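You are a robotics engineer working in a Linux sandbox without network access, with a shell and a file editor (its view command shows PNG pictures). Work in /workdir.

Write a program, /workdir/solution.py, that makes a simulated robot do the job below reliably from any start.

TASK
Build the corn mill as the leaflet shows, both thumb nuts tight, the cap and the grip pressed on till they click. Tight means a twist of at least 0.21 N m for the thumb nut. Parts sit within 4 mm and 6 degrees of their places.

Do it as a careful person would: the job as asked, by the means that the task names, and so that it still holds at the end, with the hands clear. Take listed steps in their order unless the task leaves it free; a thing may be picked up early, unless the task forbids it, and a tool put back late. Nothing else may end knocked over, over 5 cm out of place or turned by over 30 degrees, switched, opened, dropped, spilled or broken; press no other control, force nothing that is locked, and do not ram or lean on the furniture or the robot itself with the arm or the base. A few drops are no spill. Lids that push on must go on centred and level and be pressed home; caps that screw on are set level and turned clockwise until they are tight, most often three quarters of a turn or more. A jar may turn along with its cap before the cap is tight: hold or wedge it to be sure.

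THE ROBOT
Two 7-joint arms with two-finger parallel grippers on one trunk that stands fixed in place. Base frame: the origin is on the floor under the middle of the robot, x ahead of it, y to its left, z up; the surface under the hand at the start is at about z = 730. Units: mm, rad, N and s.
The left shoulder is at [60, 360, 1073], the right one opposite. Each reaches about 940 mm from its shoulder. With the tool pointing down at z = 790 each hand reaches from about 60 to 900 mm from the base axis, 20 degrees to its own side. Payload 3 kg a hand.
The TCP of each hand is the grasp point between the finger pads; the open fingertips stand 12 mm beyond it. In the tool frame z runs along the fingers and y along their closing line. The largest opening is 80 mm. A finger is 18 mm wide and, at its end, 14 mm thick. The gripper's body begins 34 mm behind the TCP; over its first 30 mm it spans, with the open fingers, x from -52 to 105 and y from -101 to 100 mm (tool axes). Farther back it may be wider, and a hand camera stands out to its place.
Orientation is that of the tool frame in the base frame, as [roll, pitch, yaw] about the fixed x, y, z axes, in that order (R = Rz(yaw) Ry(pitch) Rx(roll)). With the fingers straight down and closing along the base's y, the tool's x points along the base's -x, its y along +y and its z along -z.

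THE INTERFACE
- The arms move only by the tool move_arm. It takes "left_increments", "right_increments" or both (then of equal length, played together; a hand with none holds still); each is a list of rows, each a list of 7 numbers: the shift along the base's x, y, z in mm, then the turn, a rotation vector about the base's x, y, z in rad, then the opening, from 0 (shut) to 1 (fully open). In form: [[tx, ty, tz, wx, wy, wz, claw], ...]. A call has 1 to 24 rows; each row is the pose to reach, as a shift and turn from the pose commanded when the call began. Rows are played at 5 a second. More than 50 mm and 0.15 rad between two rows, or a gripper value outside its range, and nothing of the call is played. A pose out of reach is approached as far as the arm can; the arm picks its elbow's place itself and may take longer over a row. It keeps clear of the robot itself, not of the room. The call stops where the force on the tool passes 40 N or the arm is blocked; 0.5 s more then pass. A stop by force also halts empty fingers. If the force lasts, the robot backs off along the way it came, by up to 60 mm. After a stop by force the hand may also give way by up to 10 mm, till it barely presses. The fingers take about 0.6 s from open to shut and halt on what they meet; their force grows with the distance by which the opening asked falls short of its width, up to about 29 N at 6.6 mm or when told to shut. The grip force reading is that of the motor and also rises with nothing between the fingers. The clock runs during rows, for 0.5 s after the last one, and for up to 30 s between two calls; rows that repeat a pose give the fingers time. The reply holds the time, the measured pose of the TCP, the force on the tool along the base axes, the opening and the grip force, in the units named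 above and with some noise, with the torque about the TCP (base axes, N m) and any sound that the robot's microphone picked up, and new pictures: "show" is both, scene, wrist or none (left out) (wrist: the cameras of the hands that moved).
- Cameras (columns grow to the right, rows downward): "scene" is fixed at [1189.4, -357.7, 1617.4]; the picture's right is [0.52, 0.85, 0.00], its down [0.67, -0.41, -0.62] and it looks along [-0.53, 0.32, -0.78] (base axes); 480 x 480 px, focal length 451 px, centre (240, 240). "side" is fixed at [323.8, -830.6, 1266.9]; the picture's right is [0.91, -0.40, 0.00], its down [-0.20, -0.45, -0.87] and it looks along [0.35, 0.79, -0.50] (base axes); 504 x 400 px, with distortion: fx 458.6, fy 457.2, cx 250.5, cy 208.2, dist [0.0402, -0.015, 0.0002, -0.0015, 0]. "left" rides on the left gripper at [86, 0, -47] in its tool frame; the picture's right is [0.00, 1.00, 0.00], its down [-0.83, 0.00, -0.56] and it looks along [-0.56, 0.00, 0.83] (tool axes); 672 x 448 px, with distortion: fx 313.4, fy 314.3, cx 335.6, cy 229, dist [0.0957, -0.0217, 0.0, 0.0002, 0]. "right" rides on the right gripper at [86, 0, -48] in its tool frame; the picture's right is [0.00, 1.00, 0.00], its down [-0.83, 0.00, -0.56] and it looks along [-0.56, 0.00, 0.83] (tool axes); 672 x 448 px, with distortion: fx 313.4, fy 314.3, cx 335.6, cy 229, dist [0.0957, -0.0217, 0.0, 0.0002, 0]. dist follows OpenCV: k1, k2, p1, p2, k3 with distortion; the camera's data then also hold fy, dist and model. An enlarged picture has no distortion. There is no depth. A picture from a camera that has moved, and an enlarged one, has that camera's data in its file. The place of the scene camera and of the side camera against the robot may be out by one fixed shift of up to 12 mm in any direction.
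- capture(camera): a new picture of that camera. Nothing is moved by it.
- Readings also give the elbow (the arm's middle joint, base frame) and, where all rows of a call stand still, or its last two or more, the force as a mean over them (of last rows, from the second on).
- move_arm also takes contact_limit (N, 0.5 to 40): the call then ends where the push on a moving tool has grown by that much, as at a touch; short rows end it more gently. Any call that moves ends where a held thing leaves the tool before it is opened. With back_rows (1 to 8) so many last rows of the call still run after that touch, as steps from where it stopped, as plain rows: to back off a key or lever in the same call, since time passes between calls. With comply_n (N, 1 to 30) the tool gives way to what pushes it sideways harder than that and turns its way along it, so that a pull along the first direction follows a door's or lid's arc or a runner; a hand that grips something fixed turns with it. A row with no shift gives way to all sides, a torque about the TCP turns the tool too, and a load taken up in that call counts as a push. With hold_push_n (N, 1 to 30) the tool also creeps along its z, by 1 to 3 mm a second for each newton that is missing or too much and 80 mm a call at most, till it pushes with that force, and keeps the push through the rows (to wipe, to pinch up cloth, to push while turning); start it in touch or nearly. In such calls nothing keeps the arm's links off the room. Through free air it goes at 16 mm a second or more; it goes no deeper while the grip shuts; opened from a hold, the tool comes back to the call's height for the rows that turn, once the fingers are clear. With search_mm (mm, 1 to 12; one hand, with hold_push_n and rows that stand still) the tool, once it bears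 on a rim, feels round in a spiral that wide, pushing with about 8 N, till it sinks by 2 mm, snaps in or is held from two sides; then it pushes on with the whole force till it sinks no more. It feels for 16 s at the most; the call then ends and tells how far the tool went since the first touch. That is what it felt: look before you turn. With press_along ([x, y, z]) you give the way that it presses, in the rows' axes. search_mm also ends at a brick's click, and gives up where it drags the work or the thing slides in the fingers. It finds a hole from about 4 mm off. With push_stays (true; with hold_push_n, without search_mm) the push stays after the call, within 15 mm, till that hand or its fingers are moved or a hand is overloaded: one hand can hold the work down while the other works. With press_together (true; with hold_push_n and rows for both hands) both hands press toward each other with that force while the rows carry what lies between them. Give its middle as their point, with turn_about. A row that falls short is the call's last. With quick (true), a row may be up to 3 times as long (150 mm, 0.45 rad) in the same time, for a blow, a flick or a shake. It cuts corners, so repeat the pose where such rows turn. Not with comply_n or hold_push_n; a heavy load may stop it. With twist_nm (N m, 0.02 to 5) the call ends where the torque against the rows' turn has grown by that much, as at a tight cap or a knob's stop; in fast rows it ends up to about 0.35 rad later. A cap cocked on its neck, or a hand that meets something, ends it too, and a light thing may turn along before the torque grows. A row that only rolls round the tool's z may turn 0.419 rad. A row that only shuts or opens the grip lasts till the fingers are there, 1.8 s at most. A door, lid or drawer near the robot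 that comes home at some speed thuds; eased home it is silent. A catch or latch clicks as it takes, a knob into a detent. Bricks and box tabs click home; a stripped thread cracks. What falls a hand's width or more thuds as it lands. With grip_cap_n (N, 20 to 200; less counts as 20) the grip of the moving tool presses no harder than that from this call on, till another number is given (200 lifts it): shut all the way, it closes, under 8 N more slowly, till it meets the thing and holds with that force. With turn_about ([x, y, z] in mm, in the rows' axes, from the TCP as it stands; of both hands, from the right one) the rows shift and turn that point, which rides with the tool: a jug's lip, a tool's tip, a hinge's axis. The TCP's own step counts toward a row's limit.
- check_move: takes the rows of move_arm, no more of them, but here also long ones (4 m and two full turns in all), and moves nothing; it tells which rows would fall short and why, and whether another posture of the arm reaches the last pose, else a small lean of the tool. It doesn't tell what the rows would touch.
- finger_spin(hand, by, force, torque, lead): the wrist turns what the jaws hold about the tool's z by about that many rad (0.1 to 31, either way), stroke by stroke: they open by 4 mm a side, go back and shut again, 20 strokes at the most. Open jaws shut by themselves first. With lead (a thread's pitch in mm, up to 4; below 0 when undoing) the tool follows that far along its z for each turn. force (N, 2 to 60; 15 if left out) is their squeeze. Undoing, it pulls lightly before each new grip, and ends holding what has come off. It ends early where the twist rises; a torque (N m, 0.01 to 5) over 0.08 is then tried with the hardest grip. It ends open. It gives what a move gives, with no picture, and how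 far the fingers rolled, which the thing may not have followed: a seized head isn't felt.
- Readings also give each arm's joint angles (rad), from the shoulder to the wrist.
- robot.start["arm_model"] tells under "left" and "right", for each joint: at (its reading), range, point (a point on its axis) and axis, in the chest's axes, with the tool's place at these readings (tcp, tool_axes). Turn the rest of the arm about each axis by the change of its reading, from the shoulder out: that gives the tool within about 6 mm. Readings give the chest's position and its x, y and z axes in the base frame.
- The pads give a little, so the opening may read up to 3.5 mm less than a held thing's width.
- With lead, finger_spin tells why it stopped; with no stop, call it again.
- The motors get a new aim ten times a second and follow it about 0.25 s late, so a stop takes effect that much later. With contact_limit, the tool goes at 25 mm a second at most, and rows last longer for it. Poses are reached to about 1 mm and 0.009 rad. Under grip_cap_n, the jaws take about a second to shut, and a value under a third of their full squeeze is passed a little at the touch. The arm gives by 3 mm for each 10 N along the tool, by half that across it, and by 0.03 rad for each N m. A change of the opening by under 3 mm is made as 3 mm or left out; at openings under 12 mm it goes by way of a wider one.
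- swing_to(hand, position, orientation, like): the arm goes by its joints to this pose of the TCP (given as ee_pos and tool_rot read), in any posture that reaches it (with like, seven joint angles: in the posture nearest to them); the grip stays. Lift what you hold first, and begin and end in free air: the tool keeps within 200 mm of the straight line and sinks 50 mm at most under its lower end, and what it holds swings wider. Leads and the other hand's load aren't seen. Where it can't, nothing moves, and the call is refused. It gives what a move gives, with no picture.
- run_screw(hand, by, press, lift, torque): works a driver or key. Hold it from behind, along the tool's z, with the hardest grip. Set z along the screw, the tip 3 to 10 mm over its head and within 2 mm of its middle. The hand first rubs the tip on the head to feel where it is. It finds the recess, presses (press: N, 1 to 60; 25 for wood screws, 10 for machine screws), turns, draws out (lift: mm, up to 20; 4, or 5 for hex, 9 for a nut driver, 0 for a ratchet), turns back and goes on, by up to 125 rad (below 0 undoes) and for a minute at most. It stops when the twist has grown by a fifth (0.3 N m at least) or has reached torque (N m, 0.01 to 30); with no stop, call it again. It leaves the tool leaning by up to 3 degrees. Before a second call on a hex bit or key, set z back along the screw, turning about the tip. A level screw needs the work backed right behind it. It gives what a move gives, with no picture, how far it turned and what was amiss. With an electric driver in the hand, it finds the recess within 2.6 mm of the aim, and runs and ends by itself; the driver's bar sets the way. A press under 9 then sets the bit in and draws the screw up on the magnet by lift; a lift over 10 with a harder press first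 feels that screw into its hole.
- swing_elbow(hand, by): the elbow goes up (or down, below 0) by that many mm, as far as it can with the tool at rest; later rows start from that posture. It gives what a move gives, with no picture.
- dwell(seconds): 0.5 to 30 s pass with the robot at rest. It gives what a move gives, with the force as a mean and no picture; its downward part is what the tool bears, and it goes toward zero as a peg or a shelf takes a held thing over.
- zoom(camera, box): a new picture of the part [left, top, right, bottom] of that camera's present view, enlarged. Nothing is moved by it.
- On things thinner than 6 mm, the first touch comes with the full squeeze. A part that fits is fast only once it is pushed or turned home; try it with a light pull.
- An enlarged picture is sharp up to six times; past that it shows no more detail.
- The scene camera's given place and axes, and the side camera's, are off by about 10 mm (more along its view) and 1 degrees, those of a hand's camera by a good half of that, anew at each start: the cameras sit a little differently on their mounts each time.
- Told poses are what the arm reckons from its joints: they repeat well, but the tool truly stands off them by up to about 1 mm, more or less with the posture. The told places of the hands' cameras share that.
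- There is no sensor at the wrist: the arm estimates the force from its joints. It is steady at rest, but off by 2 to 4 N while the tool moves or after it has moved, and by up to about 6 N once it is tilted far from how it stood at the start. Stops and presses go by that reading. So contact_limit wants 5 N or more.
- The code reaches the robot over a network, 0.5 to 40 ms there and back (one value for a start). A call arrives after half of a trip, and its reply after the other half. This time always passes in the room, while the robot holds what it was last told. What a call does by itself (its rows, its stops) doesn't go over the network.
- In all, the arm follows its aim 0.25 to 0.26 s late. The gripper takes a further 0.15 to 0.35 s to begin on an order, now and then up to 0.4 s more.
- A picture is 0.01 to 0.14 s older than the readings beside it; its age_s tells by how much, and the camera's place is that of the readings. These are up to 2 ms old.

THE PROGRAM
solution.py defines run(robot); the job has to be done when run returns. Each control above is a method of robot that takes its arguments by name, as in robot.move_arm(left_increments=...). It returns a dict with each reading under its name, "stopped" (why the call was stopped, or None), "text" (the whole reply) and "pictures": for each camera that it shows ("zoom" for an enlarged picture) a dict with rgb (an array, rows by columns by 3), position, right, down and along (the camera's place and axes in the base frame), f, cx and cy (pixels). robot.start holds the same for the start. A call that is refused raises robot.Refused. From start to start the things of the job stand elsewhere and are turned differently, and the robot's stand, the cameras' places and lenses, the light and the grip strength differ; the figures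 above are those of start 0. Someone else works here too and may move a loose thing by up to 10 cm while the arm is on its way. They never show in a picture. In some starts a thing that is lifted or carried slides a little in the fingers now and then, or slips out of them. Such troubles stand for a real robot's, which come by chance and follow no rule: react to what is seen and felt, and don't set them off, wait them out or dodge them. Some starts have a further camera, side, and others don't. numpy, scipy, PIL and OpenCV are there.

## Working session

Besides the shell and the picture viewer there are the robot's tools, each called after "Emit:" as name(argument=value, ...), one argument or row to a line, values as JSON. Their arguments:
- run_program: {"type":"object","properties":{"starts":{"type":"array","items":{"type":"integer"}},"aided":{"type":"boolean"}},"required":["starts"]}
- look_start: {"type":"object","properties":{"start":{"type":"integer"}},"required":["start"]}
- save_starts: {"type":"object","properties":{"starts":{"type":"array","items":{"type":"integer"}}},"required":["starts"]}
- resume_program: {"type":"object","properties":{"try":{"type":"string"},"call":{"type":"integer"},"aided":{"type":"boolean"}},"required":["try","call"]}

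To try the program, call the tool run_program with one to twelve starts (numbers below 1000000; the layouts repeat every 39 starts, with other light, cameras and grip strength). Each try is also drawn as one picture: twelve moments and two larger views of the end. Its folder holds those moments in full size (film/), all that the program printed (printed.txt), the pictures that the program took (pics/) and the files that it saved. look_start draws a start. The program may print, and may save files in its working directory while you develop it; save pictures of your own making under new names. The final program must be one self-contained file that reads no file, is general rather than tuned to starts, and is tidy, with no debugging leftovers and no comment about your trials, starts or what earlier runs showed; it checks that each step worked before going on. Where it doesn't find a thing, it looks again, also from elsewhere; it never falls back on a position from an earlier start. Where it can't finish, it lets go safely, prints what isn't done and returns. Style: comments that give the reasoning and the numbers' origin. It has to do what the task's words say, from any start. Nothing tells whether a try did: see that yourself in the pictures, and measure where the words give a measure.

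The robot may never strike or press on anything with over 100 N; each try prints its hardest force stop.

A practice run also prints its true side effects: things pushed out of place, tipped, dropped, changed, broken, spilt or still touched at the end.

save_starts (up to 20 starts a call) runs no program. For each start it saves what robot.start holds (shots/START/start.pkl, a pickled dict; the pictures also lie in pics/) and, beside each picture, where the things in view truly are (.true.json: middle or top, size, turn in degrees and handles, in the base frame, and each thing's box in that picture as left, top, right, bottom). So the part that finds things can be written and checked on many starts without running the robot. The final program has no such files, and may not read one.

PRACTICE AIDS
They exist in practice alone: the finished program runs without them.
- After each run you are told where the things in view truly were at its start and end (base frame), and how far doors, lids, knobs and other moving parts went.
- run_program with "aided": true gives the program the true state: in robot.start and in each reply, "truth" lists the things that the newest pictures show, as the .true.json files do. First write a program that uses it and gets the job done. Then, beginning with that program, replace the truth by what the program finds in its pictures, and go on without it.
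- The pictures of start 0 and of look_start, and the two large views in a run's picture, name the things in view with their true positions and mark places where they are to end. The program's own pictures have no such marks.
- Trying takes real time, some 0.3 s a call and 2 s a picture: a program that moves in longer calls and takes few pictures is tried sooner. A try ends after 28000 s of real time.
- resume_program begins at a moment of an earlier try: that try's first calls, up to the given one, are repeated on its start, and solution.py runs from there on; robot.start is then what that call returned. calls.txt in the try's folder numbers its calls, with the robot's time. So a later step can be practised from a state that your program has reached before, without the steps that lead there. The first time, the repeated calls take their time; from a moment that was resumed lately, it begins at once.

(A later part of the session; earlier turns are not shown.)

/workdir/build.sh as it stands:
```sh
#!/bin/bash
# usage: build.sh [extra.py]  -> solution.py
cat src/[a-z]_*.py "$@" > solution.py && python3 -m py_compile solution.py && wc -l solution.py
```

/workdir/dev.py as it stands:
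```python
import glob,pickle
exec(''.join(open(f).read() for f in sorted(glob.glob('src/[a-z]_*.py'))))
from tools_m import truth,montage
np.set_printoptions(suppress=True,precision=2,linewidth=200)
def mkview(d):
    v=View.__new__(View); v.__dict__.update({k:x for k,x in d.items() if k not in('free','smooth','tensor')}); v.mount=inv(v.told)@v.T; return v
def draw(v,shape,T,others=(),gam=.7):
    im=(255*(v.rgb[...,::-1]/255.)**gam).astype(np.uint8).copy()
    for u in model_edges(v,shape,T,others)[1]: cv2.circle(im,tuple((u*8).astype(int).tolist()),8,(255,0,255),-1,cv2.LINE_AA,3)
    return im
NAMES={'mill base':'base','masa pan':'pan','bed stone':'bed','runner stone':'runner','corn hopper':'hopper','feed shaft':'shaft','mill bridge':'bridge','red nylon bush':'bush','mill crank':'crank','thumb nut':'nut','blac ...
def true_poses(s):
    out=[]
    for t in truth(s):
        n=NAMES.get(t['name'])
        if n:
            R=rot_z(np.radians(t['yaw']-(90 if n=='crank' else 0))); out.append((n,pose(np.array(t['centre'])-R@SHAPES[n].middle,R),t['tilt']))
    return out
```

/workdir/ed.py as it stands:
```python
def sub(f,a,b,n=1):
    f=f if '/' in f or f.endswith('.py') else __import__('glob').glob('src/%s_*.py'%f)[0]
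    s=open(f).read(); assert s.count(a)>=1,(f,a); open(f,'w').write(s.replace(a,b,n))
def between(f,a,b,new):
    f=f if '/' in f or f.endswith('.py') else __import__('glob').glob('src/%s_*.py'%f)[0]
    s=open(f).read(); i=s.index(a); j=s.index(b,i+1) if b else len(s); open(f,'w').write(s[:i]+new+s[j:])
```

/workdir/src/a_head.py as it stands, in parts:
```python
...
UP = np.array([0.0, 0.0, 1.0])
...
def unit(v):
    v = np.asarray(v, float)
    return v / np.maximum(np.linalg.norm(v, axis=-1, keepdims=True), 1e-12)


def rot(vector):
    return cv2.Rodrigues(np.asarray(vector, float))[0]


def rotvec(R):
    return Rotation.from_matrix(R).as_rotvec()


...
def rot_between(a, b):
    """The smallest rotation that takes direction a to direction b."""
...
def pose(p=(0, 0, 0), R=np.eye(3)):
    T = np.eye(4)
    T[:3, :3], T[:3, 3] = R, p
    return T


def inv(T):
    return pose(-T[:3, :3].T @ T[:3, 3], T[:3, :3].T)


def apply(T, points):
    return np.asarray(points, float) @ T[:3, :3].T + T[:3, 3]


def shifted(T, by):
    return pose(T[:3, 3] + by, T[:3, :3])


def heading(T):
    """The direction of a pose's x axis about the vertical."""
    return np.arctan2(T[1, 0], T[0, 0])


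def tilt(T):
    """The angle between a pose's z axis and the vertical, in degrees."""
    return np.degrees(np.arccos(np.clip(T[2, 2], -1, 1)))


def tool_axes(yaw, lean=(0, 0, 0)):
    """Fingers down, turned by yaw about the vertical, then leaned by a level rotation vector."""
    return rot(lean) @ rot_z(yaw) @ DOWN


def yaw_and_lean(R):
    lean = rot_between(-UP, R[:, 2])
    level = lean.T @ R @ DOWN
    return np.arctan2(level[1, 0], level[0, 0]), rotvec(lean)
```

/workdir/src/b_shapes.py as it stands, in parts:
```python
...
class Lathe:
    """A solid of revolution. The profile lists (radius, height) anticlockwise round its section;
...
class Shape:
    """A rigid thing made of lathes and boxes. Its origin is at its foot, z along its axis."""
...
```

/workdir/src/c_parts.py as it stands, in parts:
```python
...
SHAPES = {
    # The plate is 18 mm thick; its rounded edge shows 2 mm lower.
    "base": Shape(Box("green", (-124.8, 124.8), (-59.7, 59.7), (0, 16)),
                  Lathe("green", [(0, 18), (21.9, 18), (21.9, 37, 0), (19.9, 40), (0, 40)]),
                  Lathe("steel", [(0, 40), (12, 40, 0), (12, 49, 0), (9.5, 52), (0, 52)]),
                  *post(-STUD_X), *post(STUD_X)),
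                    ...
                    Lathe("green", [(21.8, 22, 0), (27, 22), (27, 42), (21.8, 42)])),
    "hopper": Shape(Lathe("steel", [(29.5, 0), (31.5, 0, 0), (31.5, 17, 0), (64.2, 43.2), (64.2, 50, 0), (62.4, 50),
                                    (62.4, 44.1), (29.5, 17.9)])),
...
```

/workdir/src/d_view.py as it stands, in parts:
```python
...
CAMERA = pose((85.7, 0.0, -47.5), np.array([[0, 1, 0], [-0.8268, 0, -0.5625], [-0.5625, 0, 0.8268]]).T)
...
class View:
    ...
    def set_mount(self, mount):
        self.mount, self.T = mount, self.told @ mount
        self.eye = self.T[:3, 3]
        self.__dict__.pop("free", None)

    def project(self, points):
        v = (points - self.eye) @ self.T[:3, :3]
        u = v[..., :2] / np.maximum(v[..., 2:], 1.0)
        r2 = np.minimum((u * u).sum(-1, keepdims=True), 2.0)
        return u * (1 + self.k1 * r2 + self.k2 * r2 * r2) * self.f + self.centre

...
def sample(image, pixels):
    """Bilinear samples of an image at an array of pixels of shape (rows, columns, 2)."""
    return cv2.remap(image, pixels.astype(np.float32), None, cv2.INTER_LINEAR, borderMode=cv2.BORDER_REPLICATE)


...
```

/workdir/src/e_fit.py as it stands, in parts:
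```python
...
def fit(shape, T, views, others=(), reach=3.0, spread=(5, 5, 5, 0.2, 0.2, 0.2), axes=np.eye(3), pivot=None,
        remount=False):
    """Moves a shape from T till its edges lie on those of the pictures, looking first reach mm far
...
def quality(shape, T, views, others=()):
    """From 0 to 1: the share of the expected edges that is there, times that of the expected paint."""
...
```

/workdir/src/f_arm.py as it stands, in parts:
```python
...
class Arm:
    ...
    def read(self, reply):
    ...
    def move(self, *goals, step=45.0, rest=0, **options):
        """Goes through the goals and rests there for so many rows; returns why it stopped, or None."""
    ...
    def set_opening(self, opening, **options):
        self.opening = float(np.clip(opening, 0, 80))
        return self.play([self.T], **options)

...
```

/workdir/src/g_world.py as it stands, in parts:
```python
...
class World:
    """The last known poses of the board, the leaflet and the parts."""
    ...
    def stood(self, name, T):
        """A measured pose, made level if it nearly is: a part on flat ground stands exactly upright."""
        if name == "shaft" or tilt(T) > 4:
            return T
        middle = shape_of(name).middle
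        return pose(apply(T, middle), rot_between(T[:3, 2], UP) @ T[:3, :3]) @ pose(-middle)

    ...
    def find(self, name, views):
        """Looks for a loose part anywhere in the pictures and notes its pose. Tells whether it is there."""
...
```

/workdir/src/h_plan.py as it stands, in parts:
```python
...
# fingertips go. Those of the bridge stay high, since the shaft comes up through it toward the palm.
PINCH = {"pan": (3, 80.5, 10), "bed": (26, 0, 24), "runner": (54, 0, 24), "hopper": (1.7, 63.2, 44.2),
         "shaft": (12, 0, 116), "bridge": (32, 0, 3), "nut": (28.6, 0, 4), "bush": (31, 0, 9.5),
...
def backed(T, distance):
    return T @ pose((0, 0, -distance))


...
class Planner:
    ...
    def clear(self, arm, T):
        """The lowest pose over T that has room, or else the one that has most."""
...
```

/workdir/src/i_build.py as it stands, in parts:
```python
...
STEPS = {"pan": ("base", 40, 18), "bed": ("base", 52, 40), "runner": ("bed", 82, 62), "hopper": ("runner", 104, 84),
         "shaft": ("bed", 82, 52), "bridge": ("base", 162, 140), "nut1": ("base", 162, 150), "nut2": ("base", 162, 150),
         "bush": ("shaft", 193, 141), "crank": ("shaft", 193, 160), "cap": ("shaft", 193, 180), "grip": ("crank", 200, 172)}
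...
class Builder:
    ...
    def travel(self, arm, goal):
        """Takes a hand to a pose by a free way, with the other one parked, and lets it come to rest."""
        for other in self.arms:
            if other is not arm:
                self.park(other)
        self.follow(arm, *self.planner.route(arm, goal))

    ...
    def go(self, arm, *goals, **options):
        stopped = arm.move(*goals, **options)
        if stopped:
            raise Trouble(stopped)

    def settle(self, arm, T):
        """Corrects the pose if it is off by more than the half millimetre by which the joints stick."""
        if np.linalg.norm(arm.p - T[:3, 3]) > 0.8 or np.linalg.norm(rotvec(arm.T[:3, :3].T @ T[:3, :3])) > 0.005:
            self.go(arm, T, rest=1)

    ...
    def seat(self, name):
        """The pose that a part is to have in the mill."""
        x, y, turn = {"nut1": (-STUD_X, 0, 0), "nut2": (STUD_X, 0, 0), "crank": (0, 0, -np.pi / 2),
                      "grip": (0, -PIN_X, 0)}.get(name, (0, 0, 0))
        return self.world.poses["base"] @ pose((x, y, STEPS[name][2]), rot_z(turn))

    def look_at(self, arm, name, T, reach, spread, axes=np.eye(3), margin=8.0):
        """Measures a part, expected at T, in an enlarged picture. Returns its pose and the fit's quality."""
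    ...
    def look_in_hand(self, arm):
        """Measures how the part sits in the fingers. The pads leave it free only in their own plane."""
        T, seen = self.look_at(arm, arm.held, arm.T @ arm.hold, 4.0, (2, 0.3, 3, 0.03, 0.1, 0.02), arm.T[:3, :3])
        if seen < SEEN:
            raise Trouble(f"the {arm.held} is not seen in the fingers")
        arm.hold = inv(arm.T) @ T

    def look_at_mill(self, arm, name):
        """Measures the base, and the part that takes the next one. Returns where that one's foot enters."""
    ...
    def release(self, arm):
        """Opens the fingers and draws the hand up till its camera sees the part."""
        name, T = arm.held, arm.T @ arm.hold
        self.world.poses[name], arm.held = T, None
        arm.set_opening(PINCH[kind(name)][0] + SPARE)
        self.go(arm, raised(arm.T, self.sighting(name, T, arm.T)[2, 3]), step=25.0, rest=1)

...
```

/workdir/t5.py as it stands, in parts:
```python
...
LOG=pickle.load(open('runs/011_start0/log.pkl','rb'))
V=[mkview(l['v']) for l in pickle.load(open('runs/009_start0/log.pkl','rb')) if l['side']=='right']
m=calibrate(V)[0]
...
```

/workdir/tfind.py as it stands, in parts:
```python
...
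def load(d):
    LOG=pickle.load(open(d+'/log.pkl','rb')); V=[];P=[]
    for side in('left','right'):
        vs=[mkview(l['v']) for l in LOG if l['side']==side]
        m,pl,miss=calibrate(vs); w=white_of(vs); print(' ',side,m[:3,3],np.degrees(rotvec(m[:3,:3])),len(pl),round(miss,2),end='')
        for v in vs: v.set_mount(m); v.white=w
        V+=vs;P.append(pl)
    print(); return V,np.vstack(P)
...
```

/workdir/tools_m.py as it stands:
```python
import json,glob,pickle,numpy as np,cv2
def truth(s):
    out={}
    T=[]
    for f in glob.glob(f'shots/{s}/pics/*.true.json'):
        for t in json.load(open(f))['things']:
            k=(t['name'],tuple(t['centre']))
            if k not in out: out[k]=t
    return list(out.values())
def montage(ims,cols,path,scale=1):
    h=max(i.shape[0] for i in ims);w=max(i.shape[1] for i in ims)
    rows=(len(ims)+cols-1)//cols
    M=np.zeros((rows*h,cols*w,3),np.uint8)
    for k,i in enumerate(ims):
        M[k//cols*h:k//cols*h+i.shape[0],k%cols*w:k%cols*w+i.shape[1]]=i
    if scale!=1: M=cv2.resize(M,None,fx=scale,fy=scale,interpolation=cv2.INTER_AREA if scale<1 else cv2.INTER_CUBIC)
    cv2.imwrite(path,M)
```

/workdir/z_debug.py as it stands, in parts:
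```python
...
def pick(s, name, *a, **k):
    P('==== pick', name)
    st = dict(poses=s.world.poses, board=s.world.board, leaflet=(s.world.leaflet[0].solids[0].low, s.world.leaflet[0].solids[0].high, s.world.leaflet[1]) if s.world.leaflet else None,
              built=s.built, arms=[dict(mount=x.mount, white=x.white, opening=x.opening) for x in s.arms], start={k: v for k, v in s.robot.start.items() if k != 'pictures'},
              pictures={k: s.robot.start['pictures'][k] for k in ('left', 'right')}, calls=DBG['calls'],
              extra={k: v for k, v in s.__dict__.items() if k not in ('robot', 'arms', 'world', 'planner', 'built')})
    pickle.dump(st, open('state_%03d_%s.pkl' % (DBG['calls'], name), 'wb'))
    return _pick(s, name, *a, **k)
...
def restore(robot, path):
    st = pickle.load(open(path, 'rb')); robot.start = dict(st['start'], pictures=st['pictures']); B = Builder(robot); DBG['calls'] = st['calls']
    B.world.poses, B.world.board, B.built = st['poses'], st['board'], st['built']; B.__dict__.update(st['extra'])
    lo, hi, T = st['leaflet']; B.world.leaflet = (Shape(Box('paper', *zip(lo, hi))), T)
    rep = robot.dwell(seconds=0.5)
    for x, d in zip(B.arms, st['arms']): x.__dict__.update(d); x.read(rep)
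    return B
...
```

View /workdir/m1.png

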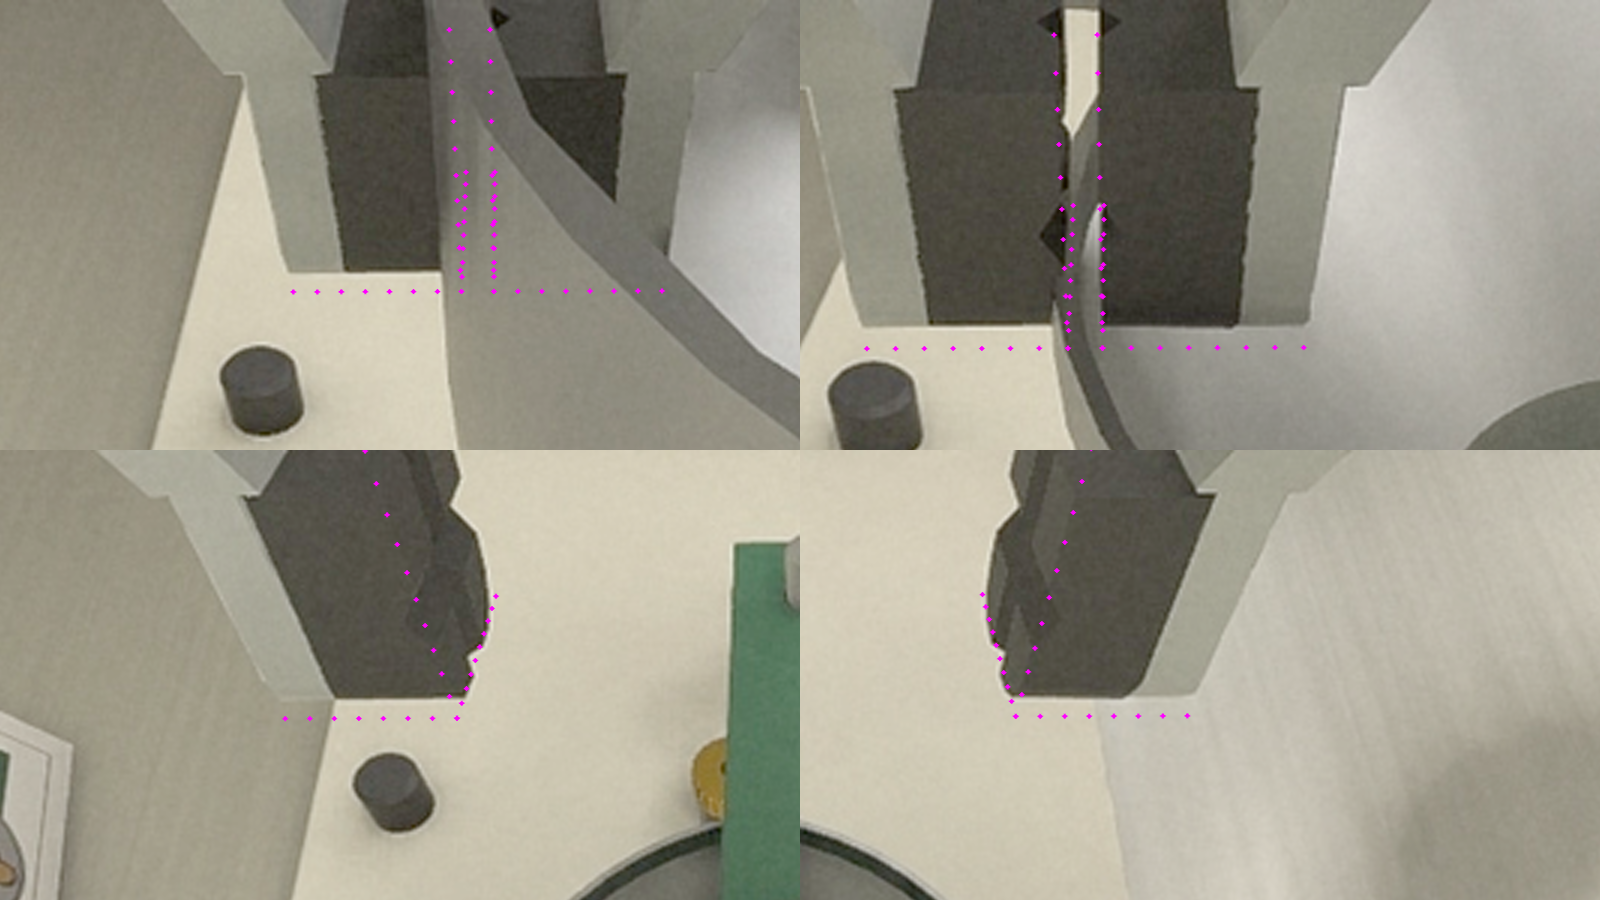

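```bash
cd /workdir && cat > t6.py <<'EOF'
from dev import *
import time
F=pickle.load(open('runs/012_start0/fits.pkl','rb'))
def unslim(d):
    d=dict(d); d['rgb']=cv2.imdecode(d['rgb'],1); return mkview(d)
ims=[]
for n in (6,19):
    f=[x for x in F if x['n']==n][0]; v=unslim(f['views'][0]); tool=v.told@inv(CAMERA); sh=SHAPES[f['name']]; best=[]
    v.set_mount(pose((-2.37,-.32,10.41),rot(np.radians((.22,0,.16)))))
    piv=apply(tool,(0,0,8)); t=time.time()
    for a in np.radians([-3,0]):
      for b in np.radians(np.arange(-10,10.1,2)):
        T0=tool@pose((0,0,8),rot((a,0,b)))@pose((0,0,-8))@inv(tool)@f['T0']
        T=fit(sh,T0,[v],[],3,(1,.5,1,.1,.05,.1),tool[:3,:3],piv); best.append((quality(sh,T,[v]),np.degrees(a),np.degrees(b),T))
    best.sort(key=lambda x:-x[0]); q,a,b,T=best[0]; h=inv(tool)@T; print(time.time()-t)
    print(np.array([x[:3] for x in best[:12]]).T); print(h[:3,3],np.degrees(rotvec(T[:3,:3]@f['T0'][:3,:3].T))@tool[:3,:3],(inv(tool)@f['T0'])[:3,3], (apply(T@inv(f['T0']),piv)-piv)@tool[:3,:3])
    ims.append(draw(v,sh,T)[::-1,::-1])
montage(ims,2,'m1.png',1.2)
EOF
python3 t6.py
```

```text
0.52040696144104
[[ 0.92  0.92  0.68  0.63  0.55  0.54  0.43  0.34  0.32  0.3   0.28  0.24]
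 [ 0.    0.    0.   -3.    0.   -3.    0.    0.   -3.   -3.   -3.    0.  ]
 [ 2.    4.    0.    2.   -2.    0.    6.    8.    6.    4.   -2.   10.  ]]
[  2.63 -78.91  22.26] [-0.24  0.02  2.13] [ -0.16 -80.62  22.86] [-0.22  1.59 -0.94]
0.5731210708618164
[[ 0.84  0.84  0.84  0.76  0.63  0.59  0.52  0.47  0.44  0.36  0.35  0.32]
 [-3.    0.   -3.    0.   -3.   -3.   -3.    0.    0.   -3.   -3.    0.  ]
 [ 4.    4.    2.    2.   -2.    0.    6.    6.    0.   -4.   -6.    8.  ]]
[  3.03 -61.03  58.69] [-1.37  0.08  3.01] [ -0.01 -63.82  56.95] [-0.34  1.51  0.22]
```

View /workdir/m1.png

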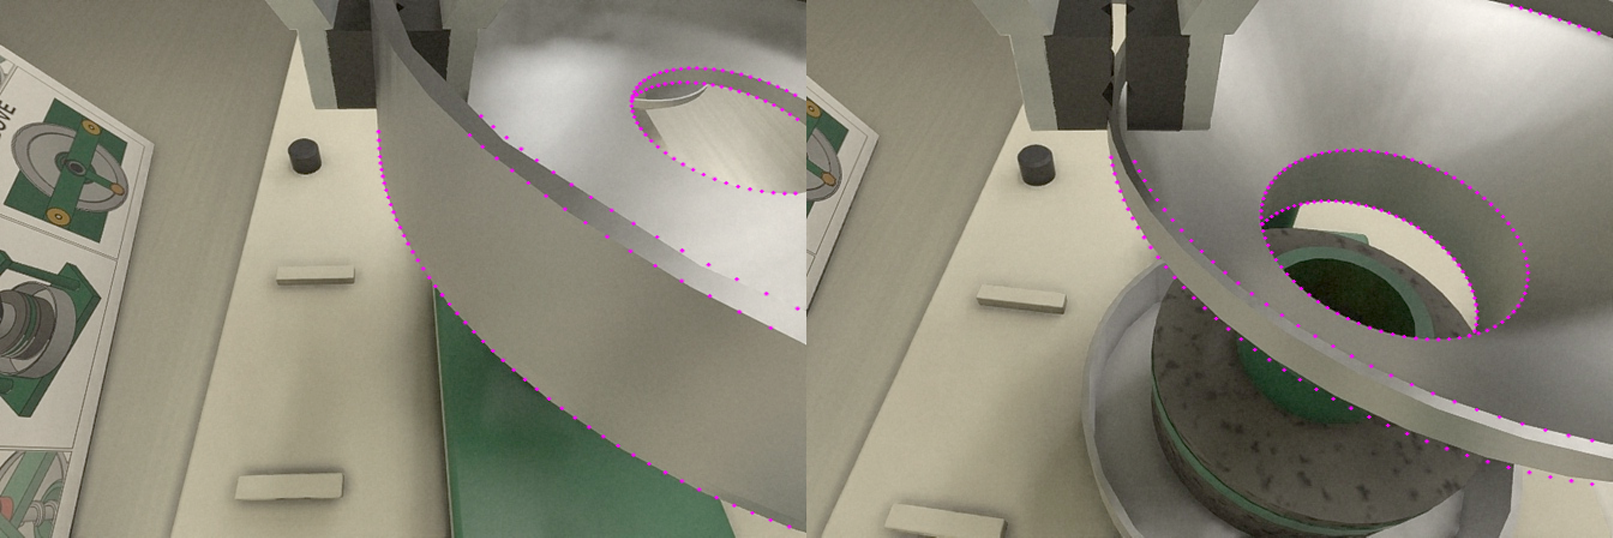

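```bash
cd /workdir && cat > t6.py <<'EOF'
from dev import *
import time
F=pickle.load(open('runs/012_start0/fits.pkl','rb')); D=pickle.load(open('runs/016_start0/model.pkl','rb'))
def unslim(d):
    d=dict(d); d['rgb']=cv2.imdecode(d['rgb'],1); return mkview(d)
f=[x for x in F if x['n']==19][0]; v=unslim(f['views'][0]); tool=v.told@inv(CAMERA)
v.set_mount(pose((-2.37,-.32,10.41),rot(np.radians((.22,0,.16))))); piv=apply(tool,(0,0,8))
vs=[unslim(l['v']) for l in D['LOG'] if l['name']=='hopper']
T0=tool@pose((0,0,8),rot((-.02,0,.05)))@pose((0,0,-8))@inv(tool)@f['T0']; out=[]
for R in (62.6,63,63.5,64,64.5):
  for z2 in (42,43,44,45):
    for Ri in (61.5,62,62.4):
      for ri in (29.5,):
        sh=Shape(Lathe("steel", [(ri, 0), (31.5, 0, 0), (31.5, 17, 0), (R, z2), (R, 50), (Ri, 50),(Ri, 44.1), (ri, 17.9)]))
        T=fit(sh,T0,[v],[],3,(1,1,1,.1,.05,.1),tool[:3,:3],piv); q=quality(sh,T,[v])
        q2=np.mean([quality(sh,fit(sh,D['poses']['hopper'],[w],[],3),[w]) for w in vs]) if q>.8 else 0
        out.append((q+q2,q,q2,R,z2,Ri,sh,T))
out.sort(key=lambda x:-x[0])
for o in out[:8]: print(np.array(o[:6]),(inv(tool)@o[7])[:3,3],round(tilt(o[7]),1))
sh,T=out[0][6:]
montage([draw(v,sh,T)[::-1,::-1],draw(vs[1],sh,fit(sh,D['poses']['hopper'],[vs[1]],[],3))[::-1,::-1]],2,'m1.png',1.2)
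EOF
python3 t6.py
```

```text
[ 1.85  0.96  0.89 64.   44.   62.4 ] [  3.33 -60.76  58.43] 1.2
[ 1.75  0.87  0.88 64.   43.   62.4 ] [  3.17 -60.9   58.56] 1.2
[ 1.7   0.88  0.82 64.   44.   62.  ] [  3.31 -60.77  58.41] 1.2
[ 1.67  0.84  0.82 63.5  43.   62.4 ] [  3.28 -60.8   58.47] 1.2
[ 1.66  0.86  0.8  64.5  44.   62.4 ] [  3.22 -60.86  58.44] 1.4
[ 1.62  0.82  0.8  63.   42.   62.4 ] [  3.24 -60.84  58.47] 1.4
[ 1.62  0.82  0.8  64.5  45.   62.4 ] [  3.26 -60.83  58.44] 1.5
[ 1.49  0.85  0.64 64.5  44.   62.  ] [  3.21 -60.87  58.47] 1.4
```

View /workdir/m1.png

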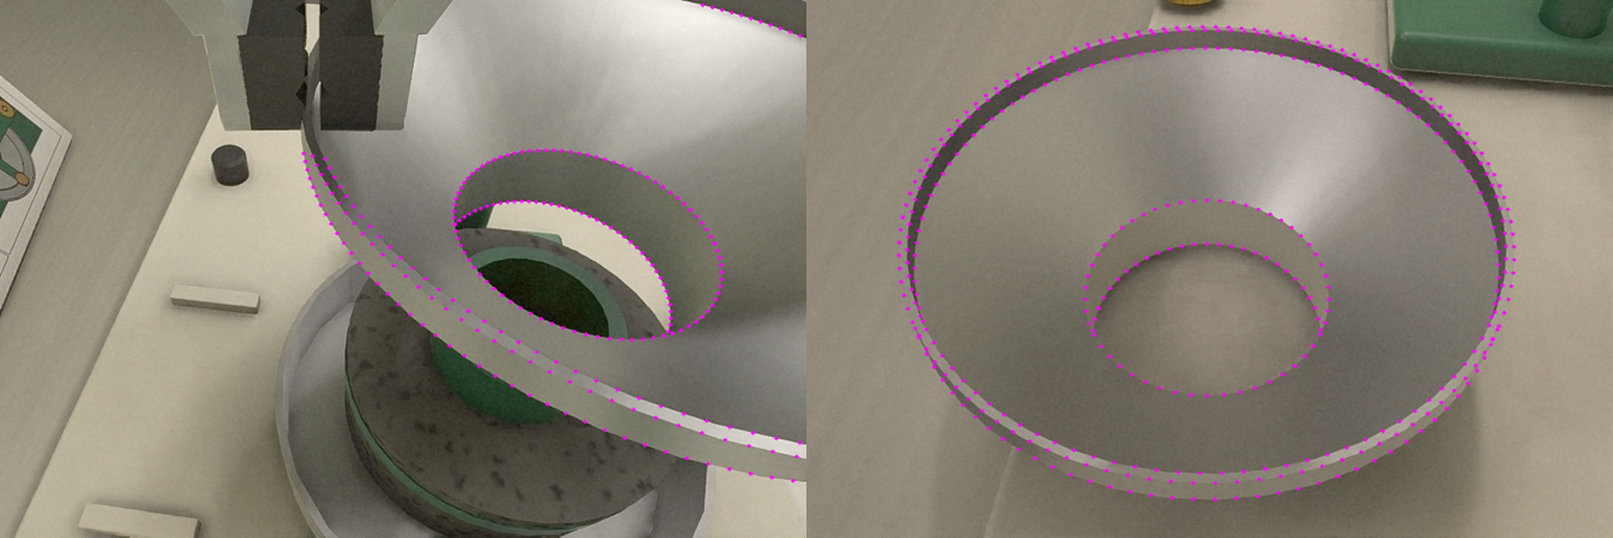

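```bash
cd /workdir && python3 - <<'EOF'
from ed import *
sub('c','(64.2, 43.2), (64.2, 50, 0), (62.4, 50)','(64, 44), (64, 50), (62.4, 50)')
sub('h','"pan": (3, 80.5, 10)','"pan": (3, 79.5, 10)')
sub('h','"hopper": (1.7, 63.2, 44.2)','"hopper": (2, 62, 44.2)')
EOF
cat > t6.py <<'EOF'
from dev import *
D=pickle.load(open('runs/016_start0/model.pkl','rb'))
def unslim(d):
    d=dict(d); d['rgb']=cv2.imdecode(d['rgb'],1); return mkview(d)
T=D['poses']['base']; ims=[]
for k in (0,4,8,12,39,43,47,51):
    v=unslim(D['LOG'][k]['v']); s=np.sign(apply(inv(T),v.eye)[1])
    z,x=np.meshgrid(np.arange(20,-2,-.25),np.arange(-125,125,.25)*-s,indexing='ij')
    P=apply(T,np.stack([x,0*x+60*s,z],-1)); im=sample(v.rgb,v.project(P))[...,::-1].copy(); cv2.putText(im,'%d side %d  %s'%(k,s,apply(inv(T),v.eye).round()),(0,20),0,.6,(0,255,255)); ims.append(im)
print(np.degrees(heading(T)))
montage(ims,1,'m1.png',1.2)
EOF
python3 t6.py
```

```text
89.15590001010894
```

View /workdir/m1.png

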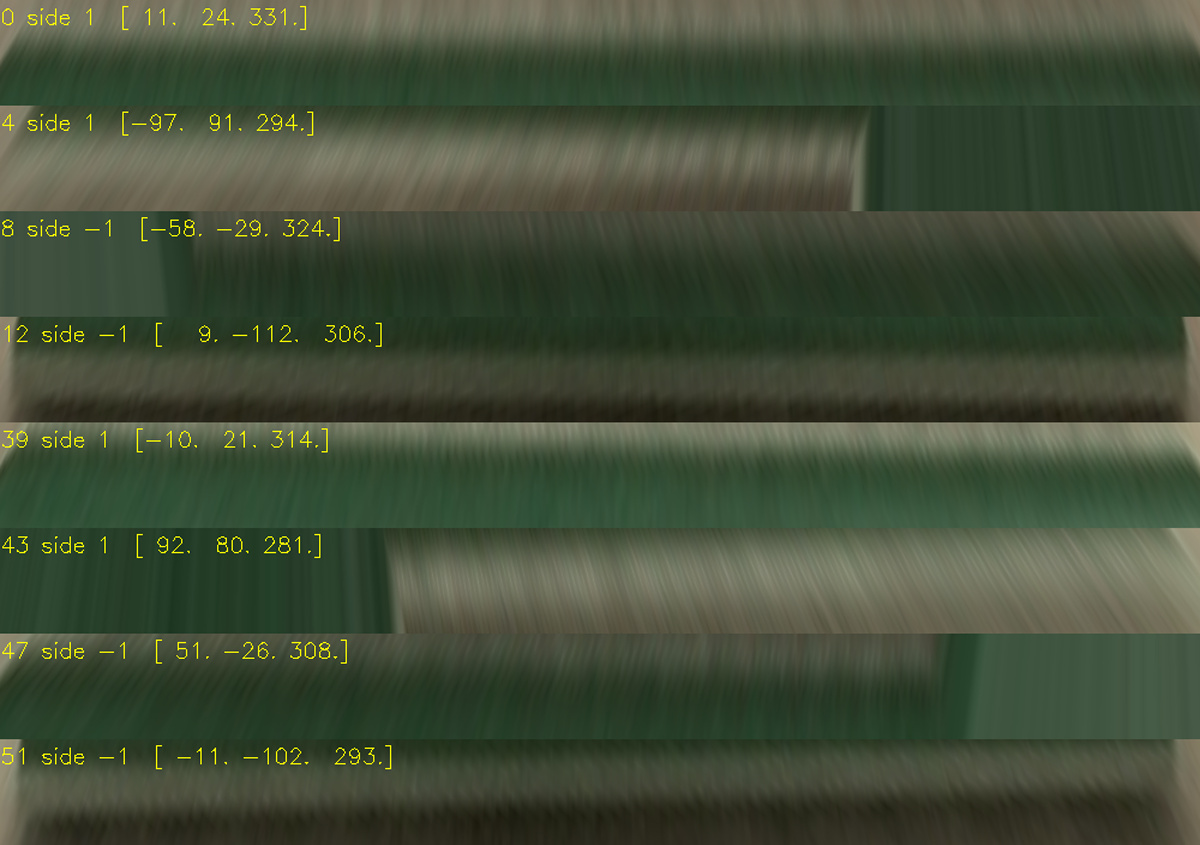

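```bash
cd /workdir && cat > t6.py <<'EOF'
from tfind import *
ims=[]
for s,d in ((0,'runs/009_start0'),(1,'runs/009_start1')):
    V,P=load(d); W=World(); W.find('base',V); T=W.poses['base']; print(T[:3,3],np.degrees(heading(T)))
    T[2,3]=742
    for sd in (-1,1):
      for v in sorted(V,key=lambda v:-sd*unit(apply(inv(T),v.eye)-(0,60*sd,8))[1])[:2]:
        z,x=np.meshgrid(np.arange(24,-6,-.25),np.arange(-135,135,.25)*-sd,indexing='ij')
        P=apply(T,np.stack([x,0*x+60*sd,z],-1)); im=(255*(sample(v.rgb,v.project(P))[...,::-1]/255)**.6).astype(np.uint8); cv2.putText(im,'%d side %d  %s'%(s,sd,apply(inv(T),v.eye).round()),(0,20),0,.6,(0,255,255)); ims.append(im)
montage(ims,1,'m1.png',1)
EOF
python3 t6.py
```

```text
  left [-3.48  1.32  8.86] [0.27 0.12 0.18] 540 0.32  right [ 1.03  0.23 -6.38] [ 0.37 -0.39 -0.24] 537 0.36
[646.2  -33.4  741.52] 89.41386135493912
  left [-2.9   4.24  8.6 ] [ 0.08  0.05 -0.12] 470 0.38  right [ 0.07  8.58 -7.83] [-0.09  0.1   0.55] 727 0.34
[622.13 -34.12 743.39] 106.36310391531954
```

View /workdir/m1.png

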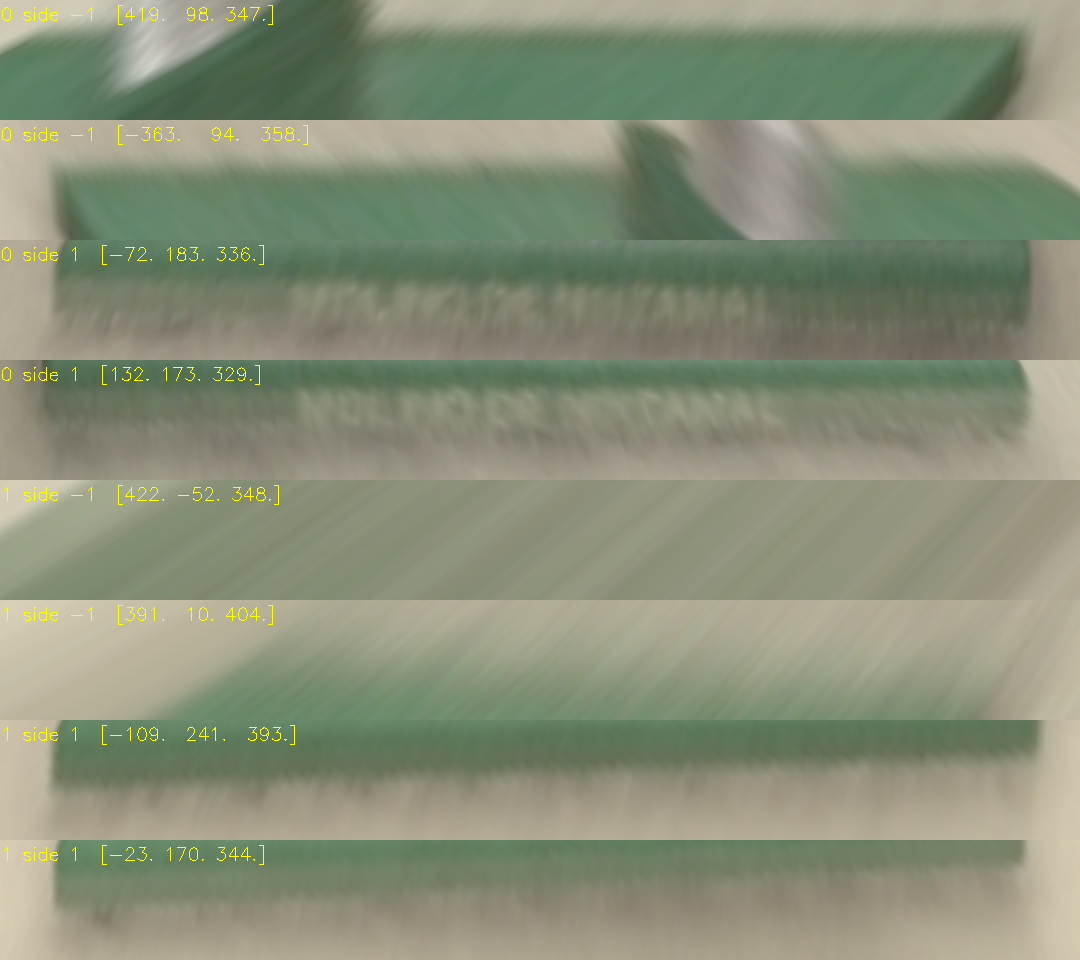

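```bash
cd /workdir; sed -n 250,300p runs/012_start0/printed.txt | cut -c1-620 | sed 's/right joints allow a turn about the tool.s z of: \[[^]]*\]//'; tail -5 runs/012_start0/calls.txt | cut -c1-300
```

```text
[213 467s]     move_arm r {} p [ 674.2 -214.6  811.6] F [-2.5, -0.9, 0.8] M [-0.1, -0.22, -0.01] gap 50.8 
[214 468s]   fit 32 pick nut at [ 673.3 -207.6  742.5] tilt 0.6 d=[ 0.58 -0.33  2.93] r=[ 2.3  1.8 -0. ] q 0.94
[215 469s]     move_arm r {} p [ 675.1 -213.8  785.3] F [-1.1, -2.3, -0.3] M [0.09, 0.04, -0.11] gap 50.8 
[216 470s]     move_arm r {'contact_limit': 10} p [ 673.7 -208.   760. ] F [-1.2, -0.5, 1.0] M [-0.05, -0.12, -0.08] gap 50.8 
[217 471s]     move_arm r {} p [ 673.7 -208.1  760. ] F [-2.0, -0.9, 0.3] M [-0.02, -0.12, -0.03] gap 50.8 
[218 472s]     move_arm r {} p [ 673.7 -208.1  760. ] F [-1.5, 0.1, 0.8] M [-0.08, -0.1, -0.05] gap 50.8 
[219 473s]     move_arm r {} p [ 673.5 -208.8  760.8] F [-1.0, 0.1, -0.6] M [-0.12, -0.04, -0.13] gap 50.8 
[220 475s]     move_arm r {} p [ 673.5 -208.7  760.7] F [-0.6, 0.5, -0.7] M [-0.16, -0.03, -0.11] gap 28.2 
[221 477s]     move_arm r {} p [ 673.5 -209.1  795.6] F [-2.0, -0.3, -1.9] M [0.05, -0.12, -0.19] gap 28.2 
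[222 479s]     move_arm r {} p [ 643.2 -124.9  944.9] F [-1.0, -1.7, 0.1] M [0.02, -0.07, -0.16] gap 28.2 
[223 480s]     move_arm r {} p [ 643.2 -125.2  944.7] F [-1.2, -1.9, 0.1] M [0.03, -0.09, -0.16] gap 28.2 
[224 481s]   fit 33 look_in_hand nut at [ 643.9 -122.7  925.3] tilt 0.2 d=[ 0.67  1.68 -1.79] r=[-0.1  0.1  0. ] q 0.95
[224 481s] look_in_hand hold [ 1.62 -0.76 19.49] [-0.21 -0.   -0.98] 1.0s
[225 482s]   fit 34 look_at_mill base at [646.  -33.9 742. ] tilt 0.0 d=[ 0.44 -1.25  0.39] r=[-0.   0.   0.1] q 0.85
[226 483s]     move_arm r {} p [ 643.7 -144.1  939. ] F [-2.1, -0.9, 0.1] M [-0.04, -0.21, -0.1] gap 28.2 
[227 484s]     move_arm r {} p [ 644.1 -144.5  927.4] F [-1.6, -1.8, -0.6] M [-0.08, -0.12, -0.18] gap 28.2 
[228 485s]     move_arm r {} p [ 644.1 -144.5  927.4] F [-1.5, -1.7, -0.4] M [-0.1, -0.11, -0.19] gap 28.2 
[229 486s]     move_arm r {} p [ 644.2 -144.6  927.1] F [-1.6, -1.6, 0.3] M [-0.08, -0.15, -0.17] gap 28.2 
[230 488s]     move_arm r {'contact_limit': 8} p [ 644.3 -144.   918.4] F [-2.1, -2.0, 0.6] M [0.1, -0.06, 0.01] gap 28.2  | stopped in row 1 (right hand): the force on the tool changed by as much as was asked; the commanded pose now lies on the row's line, as far along as the tool got
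nut1 short of home by 7.0
[231 567s]     finger_spin r {'hand': 'right', 'by': 20, 'force': 30, 'torque': 0.3, 'lead': 1.25} p [ 641.7 -145.6  927.6] F [-0.6, 0.3, 1.1] M [-0.15, 0.05, -0.07] gap 0.0 fingers rolled: 6.964 | strokes: 4 | stopped: the grip shut on nothing
[232 570s]     move_arm r {} p [ 642.1 -145.2  927.9] F [-0.7, 0.2, 0.0] M [-0.13, 0.02, -0.08] gap 50.7 
[233 571s]     move_arm r {} p [ 642.3 -145.7  979.2] F [-1.8, 0.5, -1.4] M [-0.15, -0.2, -0.18] gap 50.7 
[234 572s]   fit 35 place nut at [ 646.4 -142.4  889.9] tilt 8.4 d=[ 1.73 -0.51 -2.15] r=[-3.8 -7.5 -0. ] q 0.34
[234 574s] plan nut2 right cost 0.96 pick [ 508. -112.  756.] yaw 12 lean 2 place [647.  74. 908.] yaw 84 lean 0 2.4s
[234 574s] ==== pick nut2
[235 579s]     move_arm r {} p [514.  -99.9 896.6] F [-1.6, -2.5, 0.5] M [0.19, -0.07, 0.05] gap 50.7 
[236 580s]     move_arm r {} p [ 508.6 -112.3  812.3] F [-1.9, -0.6, 0.2] M [-0.04, -0.22, -0.03] gap 50.7 
[237 580s]     move_arm r {} p [ 508.6 -112.3  812.4] F [-2.1, -0.5, 0.2] M [-0.04, -0.24, -0.04] gap 50.7 
[238 582s]   fit 36 pick nut at [ 506.3 -111.7  743.2] tilt 1.1 d=[-0.89  0.25  3.01] r=[-0.6 -1.3  0. ] q 0.87
[239 582s]     move_arm r {} p [ 506.5 -110.9  784.1] F [-1.0, -1.2, 1.2] M [0.09, -0.08, -0.07] gap 50.7 
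[240 584s]     move_arm r {'contact_limit': 10} p [ 506.9 -112.   759.1] F [-1.2, -0.6, 1.6] M [-0.01, -0.14, 0.07] gap 50.7 
[241 585s]     move_arm r {} p [ 506.  -111.4  759.2] F [-1.2, -1.2, 0.9] M [0.06, -0.1, 0.04] gap 50.7 
[242 585s]     move_arm r {} p [ 506.9 -111.9  759.1] F [-1.7, 0.0, 0.8] M [-0.05, -0.1, 0.07] gap 50.7 
[243 586s]     move_arm r {} p [ 506.3 -111.3  759.4] F [-0.5, -0.2, 0.4] M [0.0, 0.0, 0.12] gap 50.7 
[244 592s]     move_arm r {} p [ 506.3 -111.4  759.3] F [-0.6, -0.4, 0.4] M [-0.01, 0.0, 0.12] gap 27.7 
[245 593s]     move_arm r {} p [ 506.1 -112.   794.3] F [-0.7, -0.4, -0.7] M [-0.16, -0.08, 0.04] gap 17.7  | stopped in row 3 (right hand): the held thing left the tool; the commanded pose is now the measured one
Traceback (most recent call last):
  File "solution.py", line 1380, in run
    try: main(robot)
         ~~~~^^^^^^^
  File "solution.py", line 1383, in main
    def main(robot): Builder(robot).build()
                     ~~~~~~~~~~~~~~~~~~~~^^
  File "solution.py", line 1286, in build
    self.steps()
    ~~~~~~~~~~^^
  File "solution.py", line 1292, in steps
    self.pick(name, plan)
    ~~~~~~~~~^^^^^^^^^^^^
  File "solution.py", line 1369, in pick
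241 405.1 s move_arm
242 406.1 s move_arm
243 407.0 s move_arm
244 408.8 s move_arm
245 410.0 s move_arm
```

```bash
cd /workdir && cat > x_nut.py <<'EOF'
def main(robot):
    B=restore(robot,'/workdir/runs/012_start0/state_210_nut1.pkl'); W=B.world; L,R=B.arms
    L.mount=pose((-2.37,-.32,10.41),rot(np.radians((.22,0,.16)))); R.mount=pose((.31,1.6,-8.0),rot(np.radians((.32,-.24,-.39))))
    W.poses['base'][2,3]=742
    for n in B.built: W.poses[n]=B.seat(n)
    def say(r): print(r['text'].split('\n')[-6:], {k:v for k,v in r.items() if not k.startswith(('left','right','chest','text','pictures'))})
    for name in ('nut1','nut2'):
        plan=B.planner.plan(name,W.stood(name,W.poses[name]),B.seat(name)); B.pick(name,plan); arm=plan.arm
        _, first, home = STEPS[name]
        tool = shifted(plan.place, UP * (first - home + 12)) @ plan.grasp
        B.travel(arm, B.planner.clear(arm, shifted(tool, -17 * tool[:3, 0] * (1, 1, 0))))
        B.look_in_hand(arm); entry = B.look_at_mill(arm, name)
        held = arm.T @ arm.hold; level = rot_between(held[:3, 2], UP) @ held[:3, :3]
        tool = pose(entry[:3, 3], level) @ inv(arm.hold)
        B.go(arm, shifted(tool, 15 * UP), shifted(tool, 4 * UP), step=30.0, rest=1); B.settle(arm, shifted(tool, 4 * UP))
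        arm.move(shifted(tool, -13 * UP), contact_limit=6); P('foot',(arm.T@arm.hold)[:3,3]-W.poses['base'][:3,3])
        if arm.T[2,2]>-0.999:
            B.release(arm); T,q=B.look_at(arm,name,W.poses[name],3.0,(1,1,3,.03,.03,1e-4)); 
            tool=pose(np.r_[entry[:2,3],T[2,3]+16],tool_axes(yaw_and_lean(arm.T[:3,:3])[0]))
            B.go(arm,backed(tool,40),rest=1); T,q=B.look_at(arm,name,T,3.0,(1,1,3,.03,.03,1e-4)); tool[:3,3]=apply(T,(0,0,16))
            B.go(arm,tool,contact_limit=10,rest=1); B.settle(arm,tool); arm.set_opening(0)
        for k in range(4):
            z=arm.p[2]; r=arm.read(robot.finger_spin(hand=arm.side,by=12,force=20,torque=0.3,lead=1.25)); say(r); P('dz',arm.p[2]-z, r['time'])
            arm.opening=arm.gap; arm.held=None
            T,q=B.look_at(arm,name,pose(np.r_[entry[:2,3],arm.p[2]-16]),3.0,(1,1,4,.03,.03,1e-4)); P('nut foot',T[2,3]-742)
            if 'twist' in r['text'] or 'torque' in r['text'].split('strokes')[-1] : break
            B.go(arm,pose(apply(T,(0,0,16)),arm.T[:3,:3]),rest=1)
        arm.set_opening(50); B.go(arm,shifted(arm.T,45*UP),rest=1)
        T,q=B.look_at(arm,name,T,3.0,(1,1,4,.03,.03,1e-4)); P('nut foot',T[2,3]-742); W.poses[name]=T; B.built.append(name)
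    name='bush'; plan=B.planner.plan(name,W.stood(name,W.poses[name]),B.seat(name)); B.pick(name,plan)
EOF
./build.sh z_debug.py x_nut.py
```

```text
1462 solution.py
```

Emit:
resume_program(
  try="012_start0",
  call=210,
)

```text
start 0: the program ran to its end; ended at 323 s after 1 calls; force stops 0; side effects: none; picture: runs/017_start0/film.png
truly, at the start (base frame, mm): mill base middle [645.0, -33.0, 823.0], turned -91.0 degrees; masa pan middle [567.0, 204.0, 759.0], turned -102.0 degrees; bed stone middle [768.0, 186.0, 763.0], turned -91.0 degrees; runner stone middle [791.0, 342.0, 763.0], turned -35.0 degrees; corn hopper middle [534.0, -269.0, 767.0], turned 23.0 degrees; feed shaft middle [639.0, 352.0, 812.0], turned -91.0 degrees; mill bridge middle [780.0, -34.0, 755.0], turned -91.0 degrees; red nylon bush middle [526.0, 384.0, 751.0], turned -42.0 degrees; mill crank middle [633.0, -465.0, 762.0], turned 112.0 degrees; thumb nut middle [672.0, -206.0, 750.0], turned -45.0 degrees; thumb nut middle [507.0, -111.0, 750.0], turned -36.0 degrees; black shaft cap middle [797.0, -204.0, 751.0], turned -105.0 degrees; wooden grip middle [660.0, -264.0, 763.0], turned -100.0 degrees; cream prep board middle [665.0, -33.0, 749.0], turned -91.0 degrees
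truly, at the end (base frame, mm): mill base middle [645.0, -33.0, 823.0], turned -91.0 degrees; masa pan middle [645.0, -33.0, 778.0], turned 167.0 degrees; bed stone middle [645.0, -33.0, 803.0], turned -137.0 degrees; runner stone middle [646.0, -32.0, 825.0], turned -76.0 degrees; corn hopper middle [646.0, -33.0, 851.0], turned -49.0 degrees; feed shaft middle [644.0, -33.0, 864.0], turned -129.0 degrees; mill bridge middle [645.0, -33.0, 887.0], turned -90.0 degrees; red nylon bush middle [526.0, 384.0, 751.0], turned -42.0 degrees; mill crank middle [633.0, -465.0, 762.0], turned 112.0 degrees; thumb nut middle [672.0, -206.0, 750.0], turned -45.0 degrees; thumb nut middle [507.0, -111.0, 750.0], turned -36.0 degrees; black shaft cap middle [797.0, -204.0, 751.0], turned -105.0 degrees; wooden grip middle [660.0, -264.0, 763.0], turned -100.0 degrees; cream prep board middle [665.0, -33.0, 749.0], turned -91.0 degrees; mill leaflet middle [995.0, -19.0, 863.0], turned -80.0 degrees; dial middle [590.0, -710.0, 948.0], turned to 0.0 degrees (shut 0.0, open 355.0)
truly, parts that move: dial turns from 0 (shut) to 355 (open) degrees: 0 at the start, 0 to 0 on the way, 0 at the end
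[211   1s]     dwell r {'seconds': 0.5} p [ 450.2 -360.  1083. ] F [-1.8, -0.9, 0.5] M [-0.18, -0.28, 0.09] gap 53.7 
[211   5s] plan nut1 NONE 4.0s
[211   5s] ==== pick nut1
Traceback (most recent call last):
  File "solution.py", line 1429, in run
    try: main(robot)
         ~~~~^^^^^^^
  File "solution.py", line 1440, in main
    plan=B.planner.plan(name,W.stood(name,W.poses[name]),B.seat(name)); B.pick(name,plan); arm=plan.arm
                                                                        ~~~~~~^^^^^^^^^^^
  File "solution.py", line 1418, in pick
    return _pick(s, name, *a, **k)
  File "solution.py", line 1276, in pick
    arm, width = plan.arm, PINCH[kind(name)][0]
                 ^^^^^^^^
AttributeError: 'NoneType' object has no attribute 'arm'
[211   5s] end
```

```bash
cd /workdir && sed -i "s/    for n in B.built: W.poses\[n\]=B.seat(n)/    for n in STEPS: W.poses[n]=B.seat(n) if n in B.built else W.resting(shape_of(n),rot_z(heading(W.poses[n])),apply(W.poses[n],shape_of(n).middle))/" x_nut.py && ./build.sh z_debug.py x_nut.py
```

```text
1462 solution.py
```

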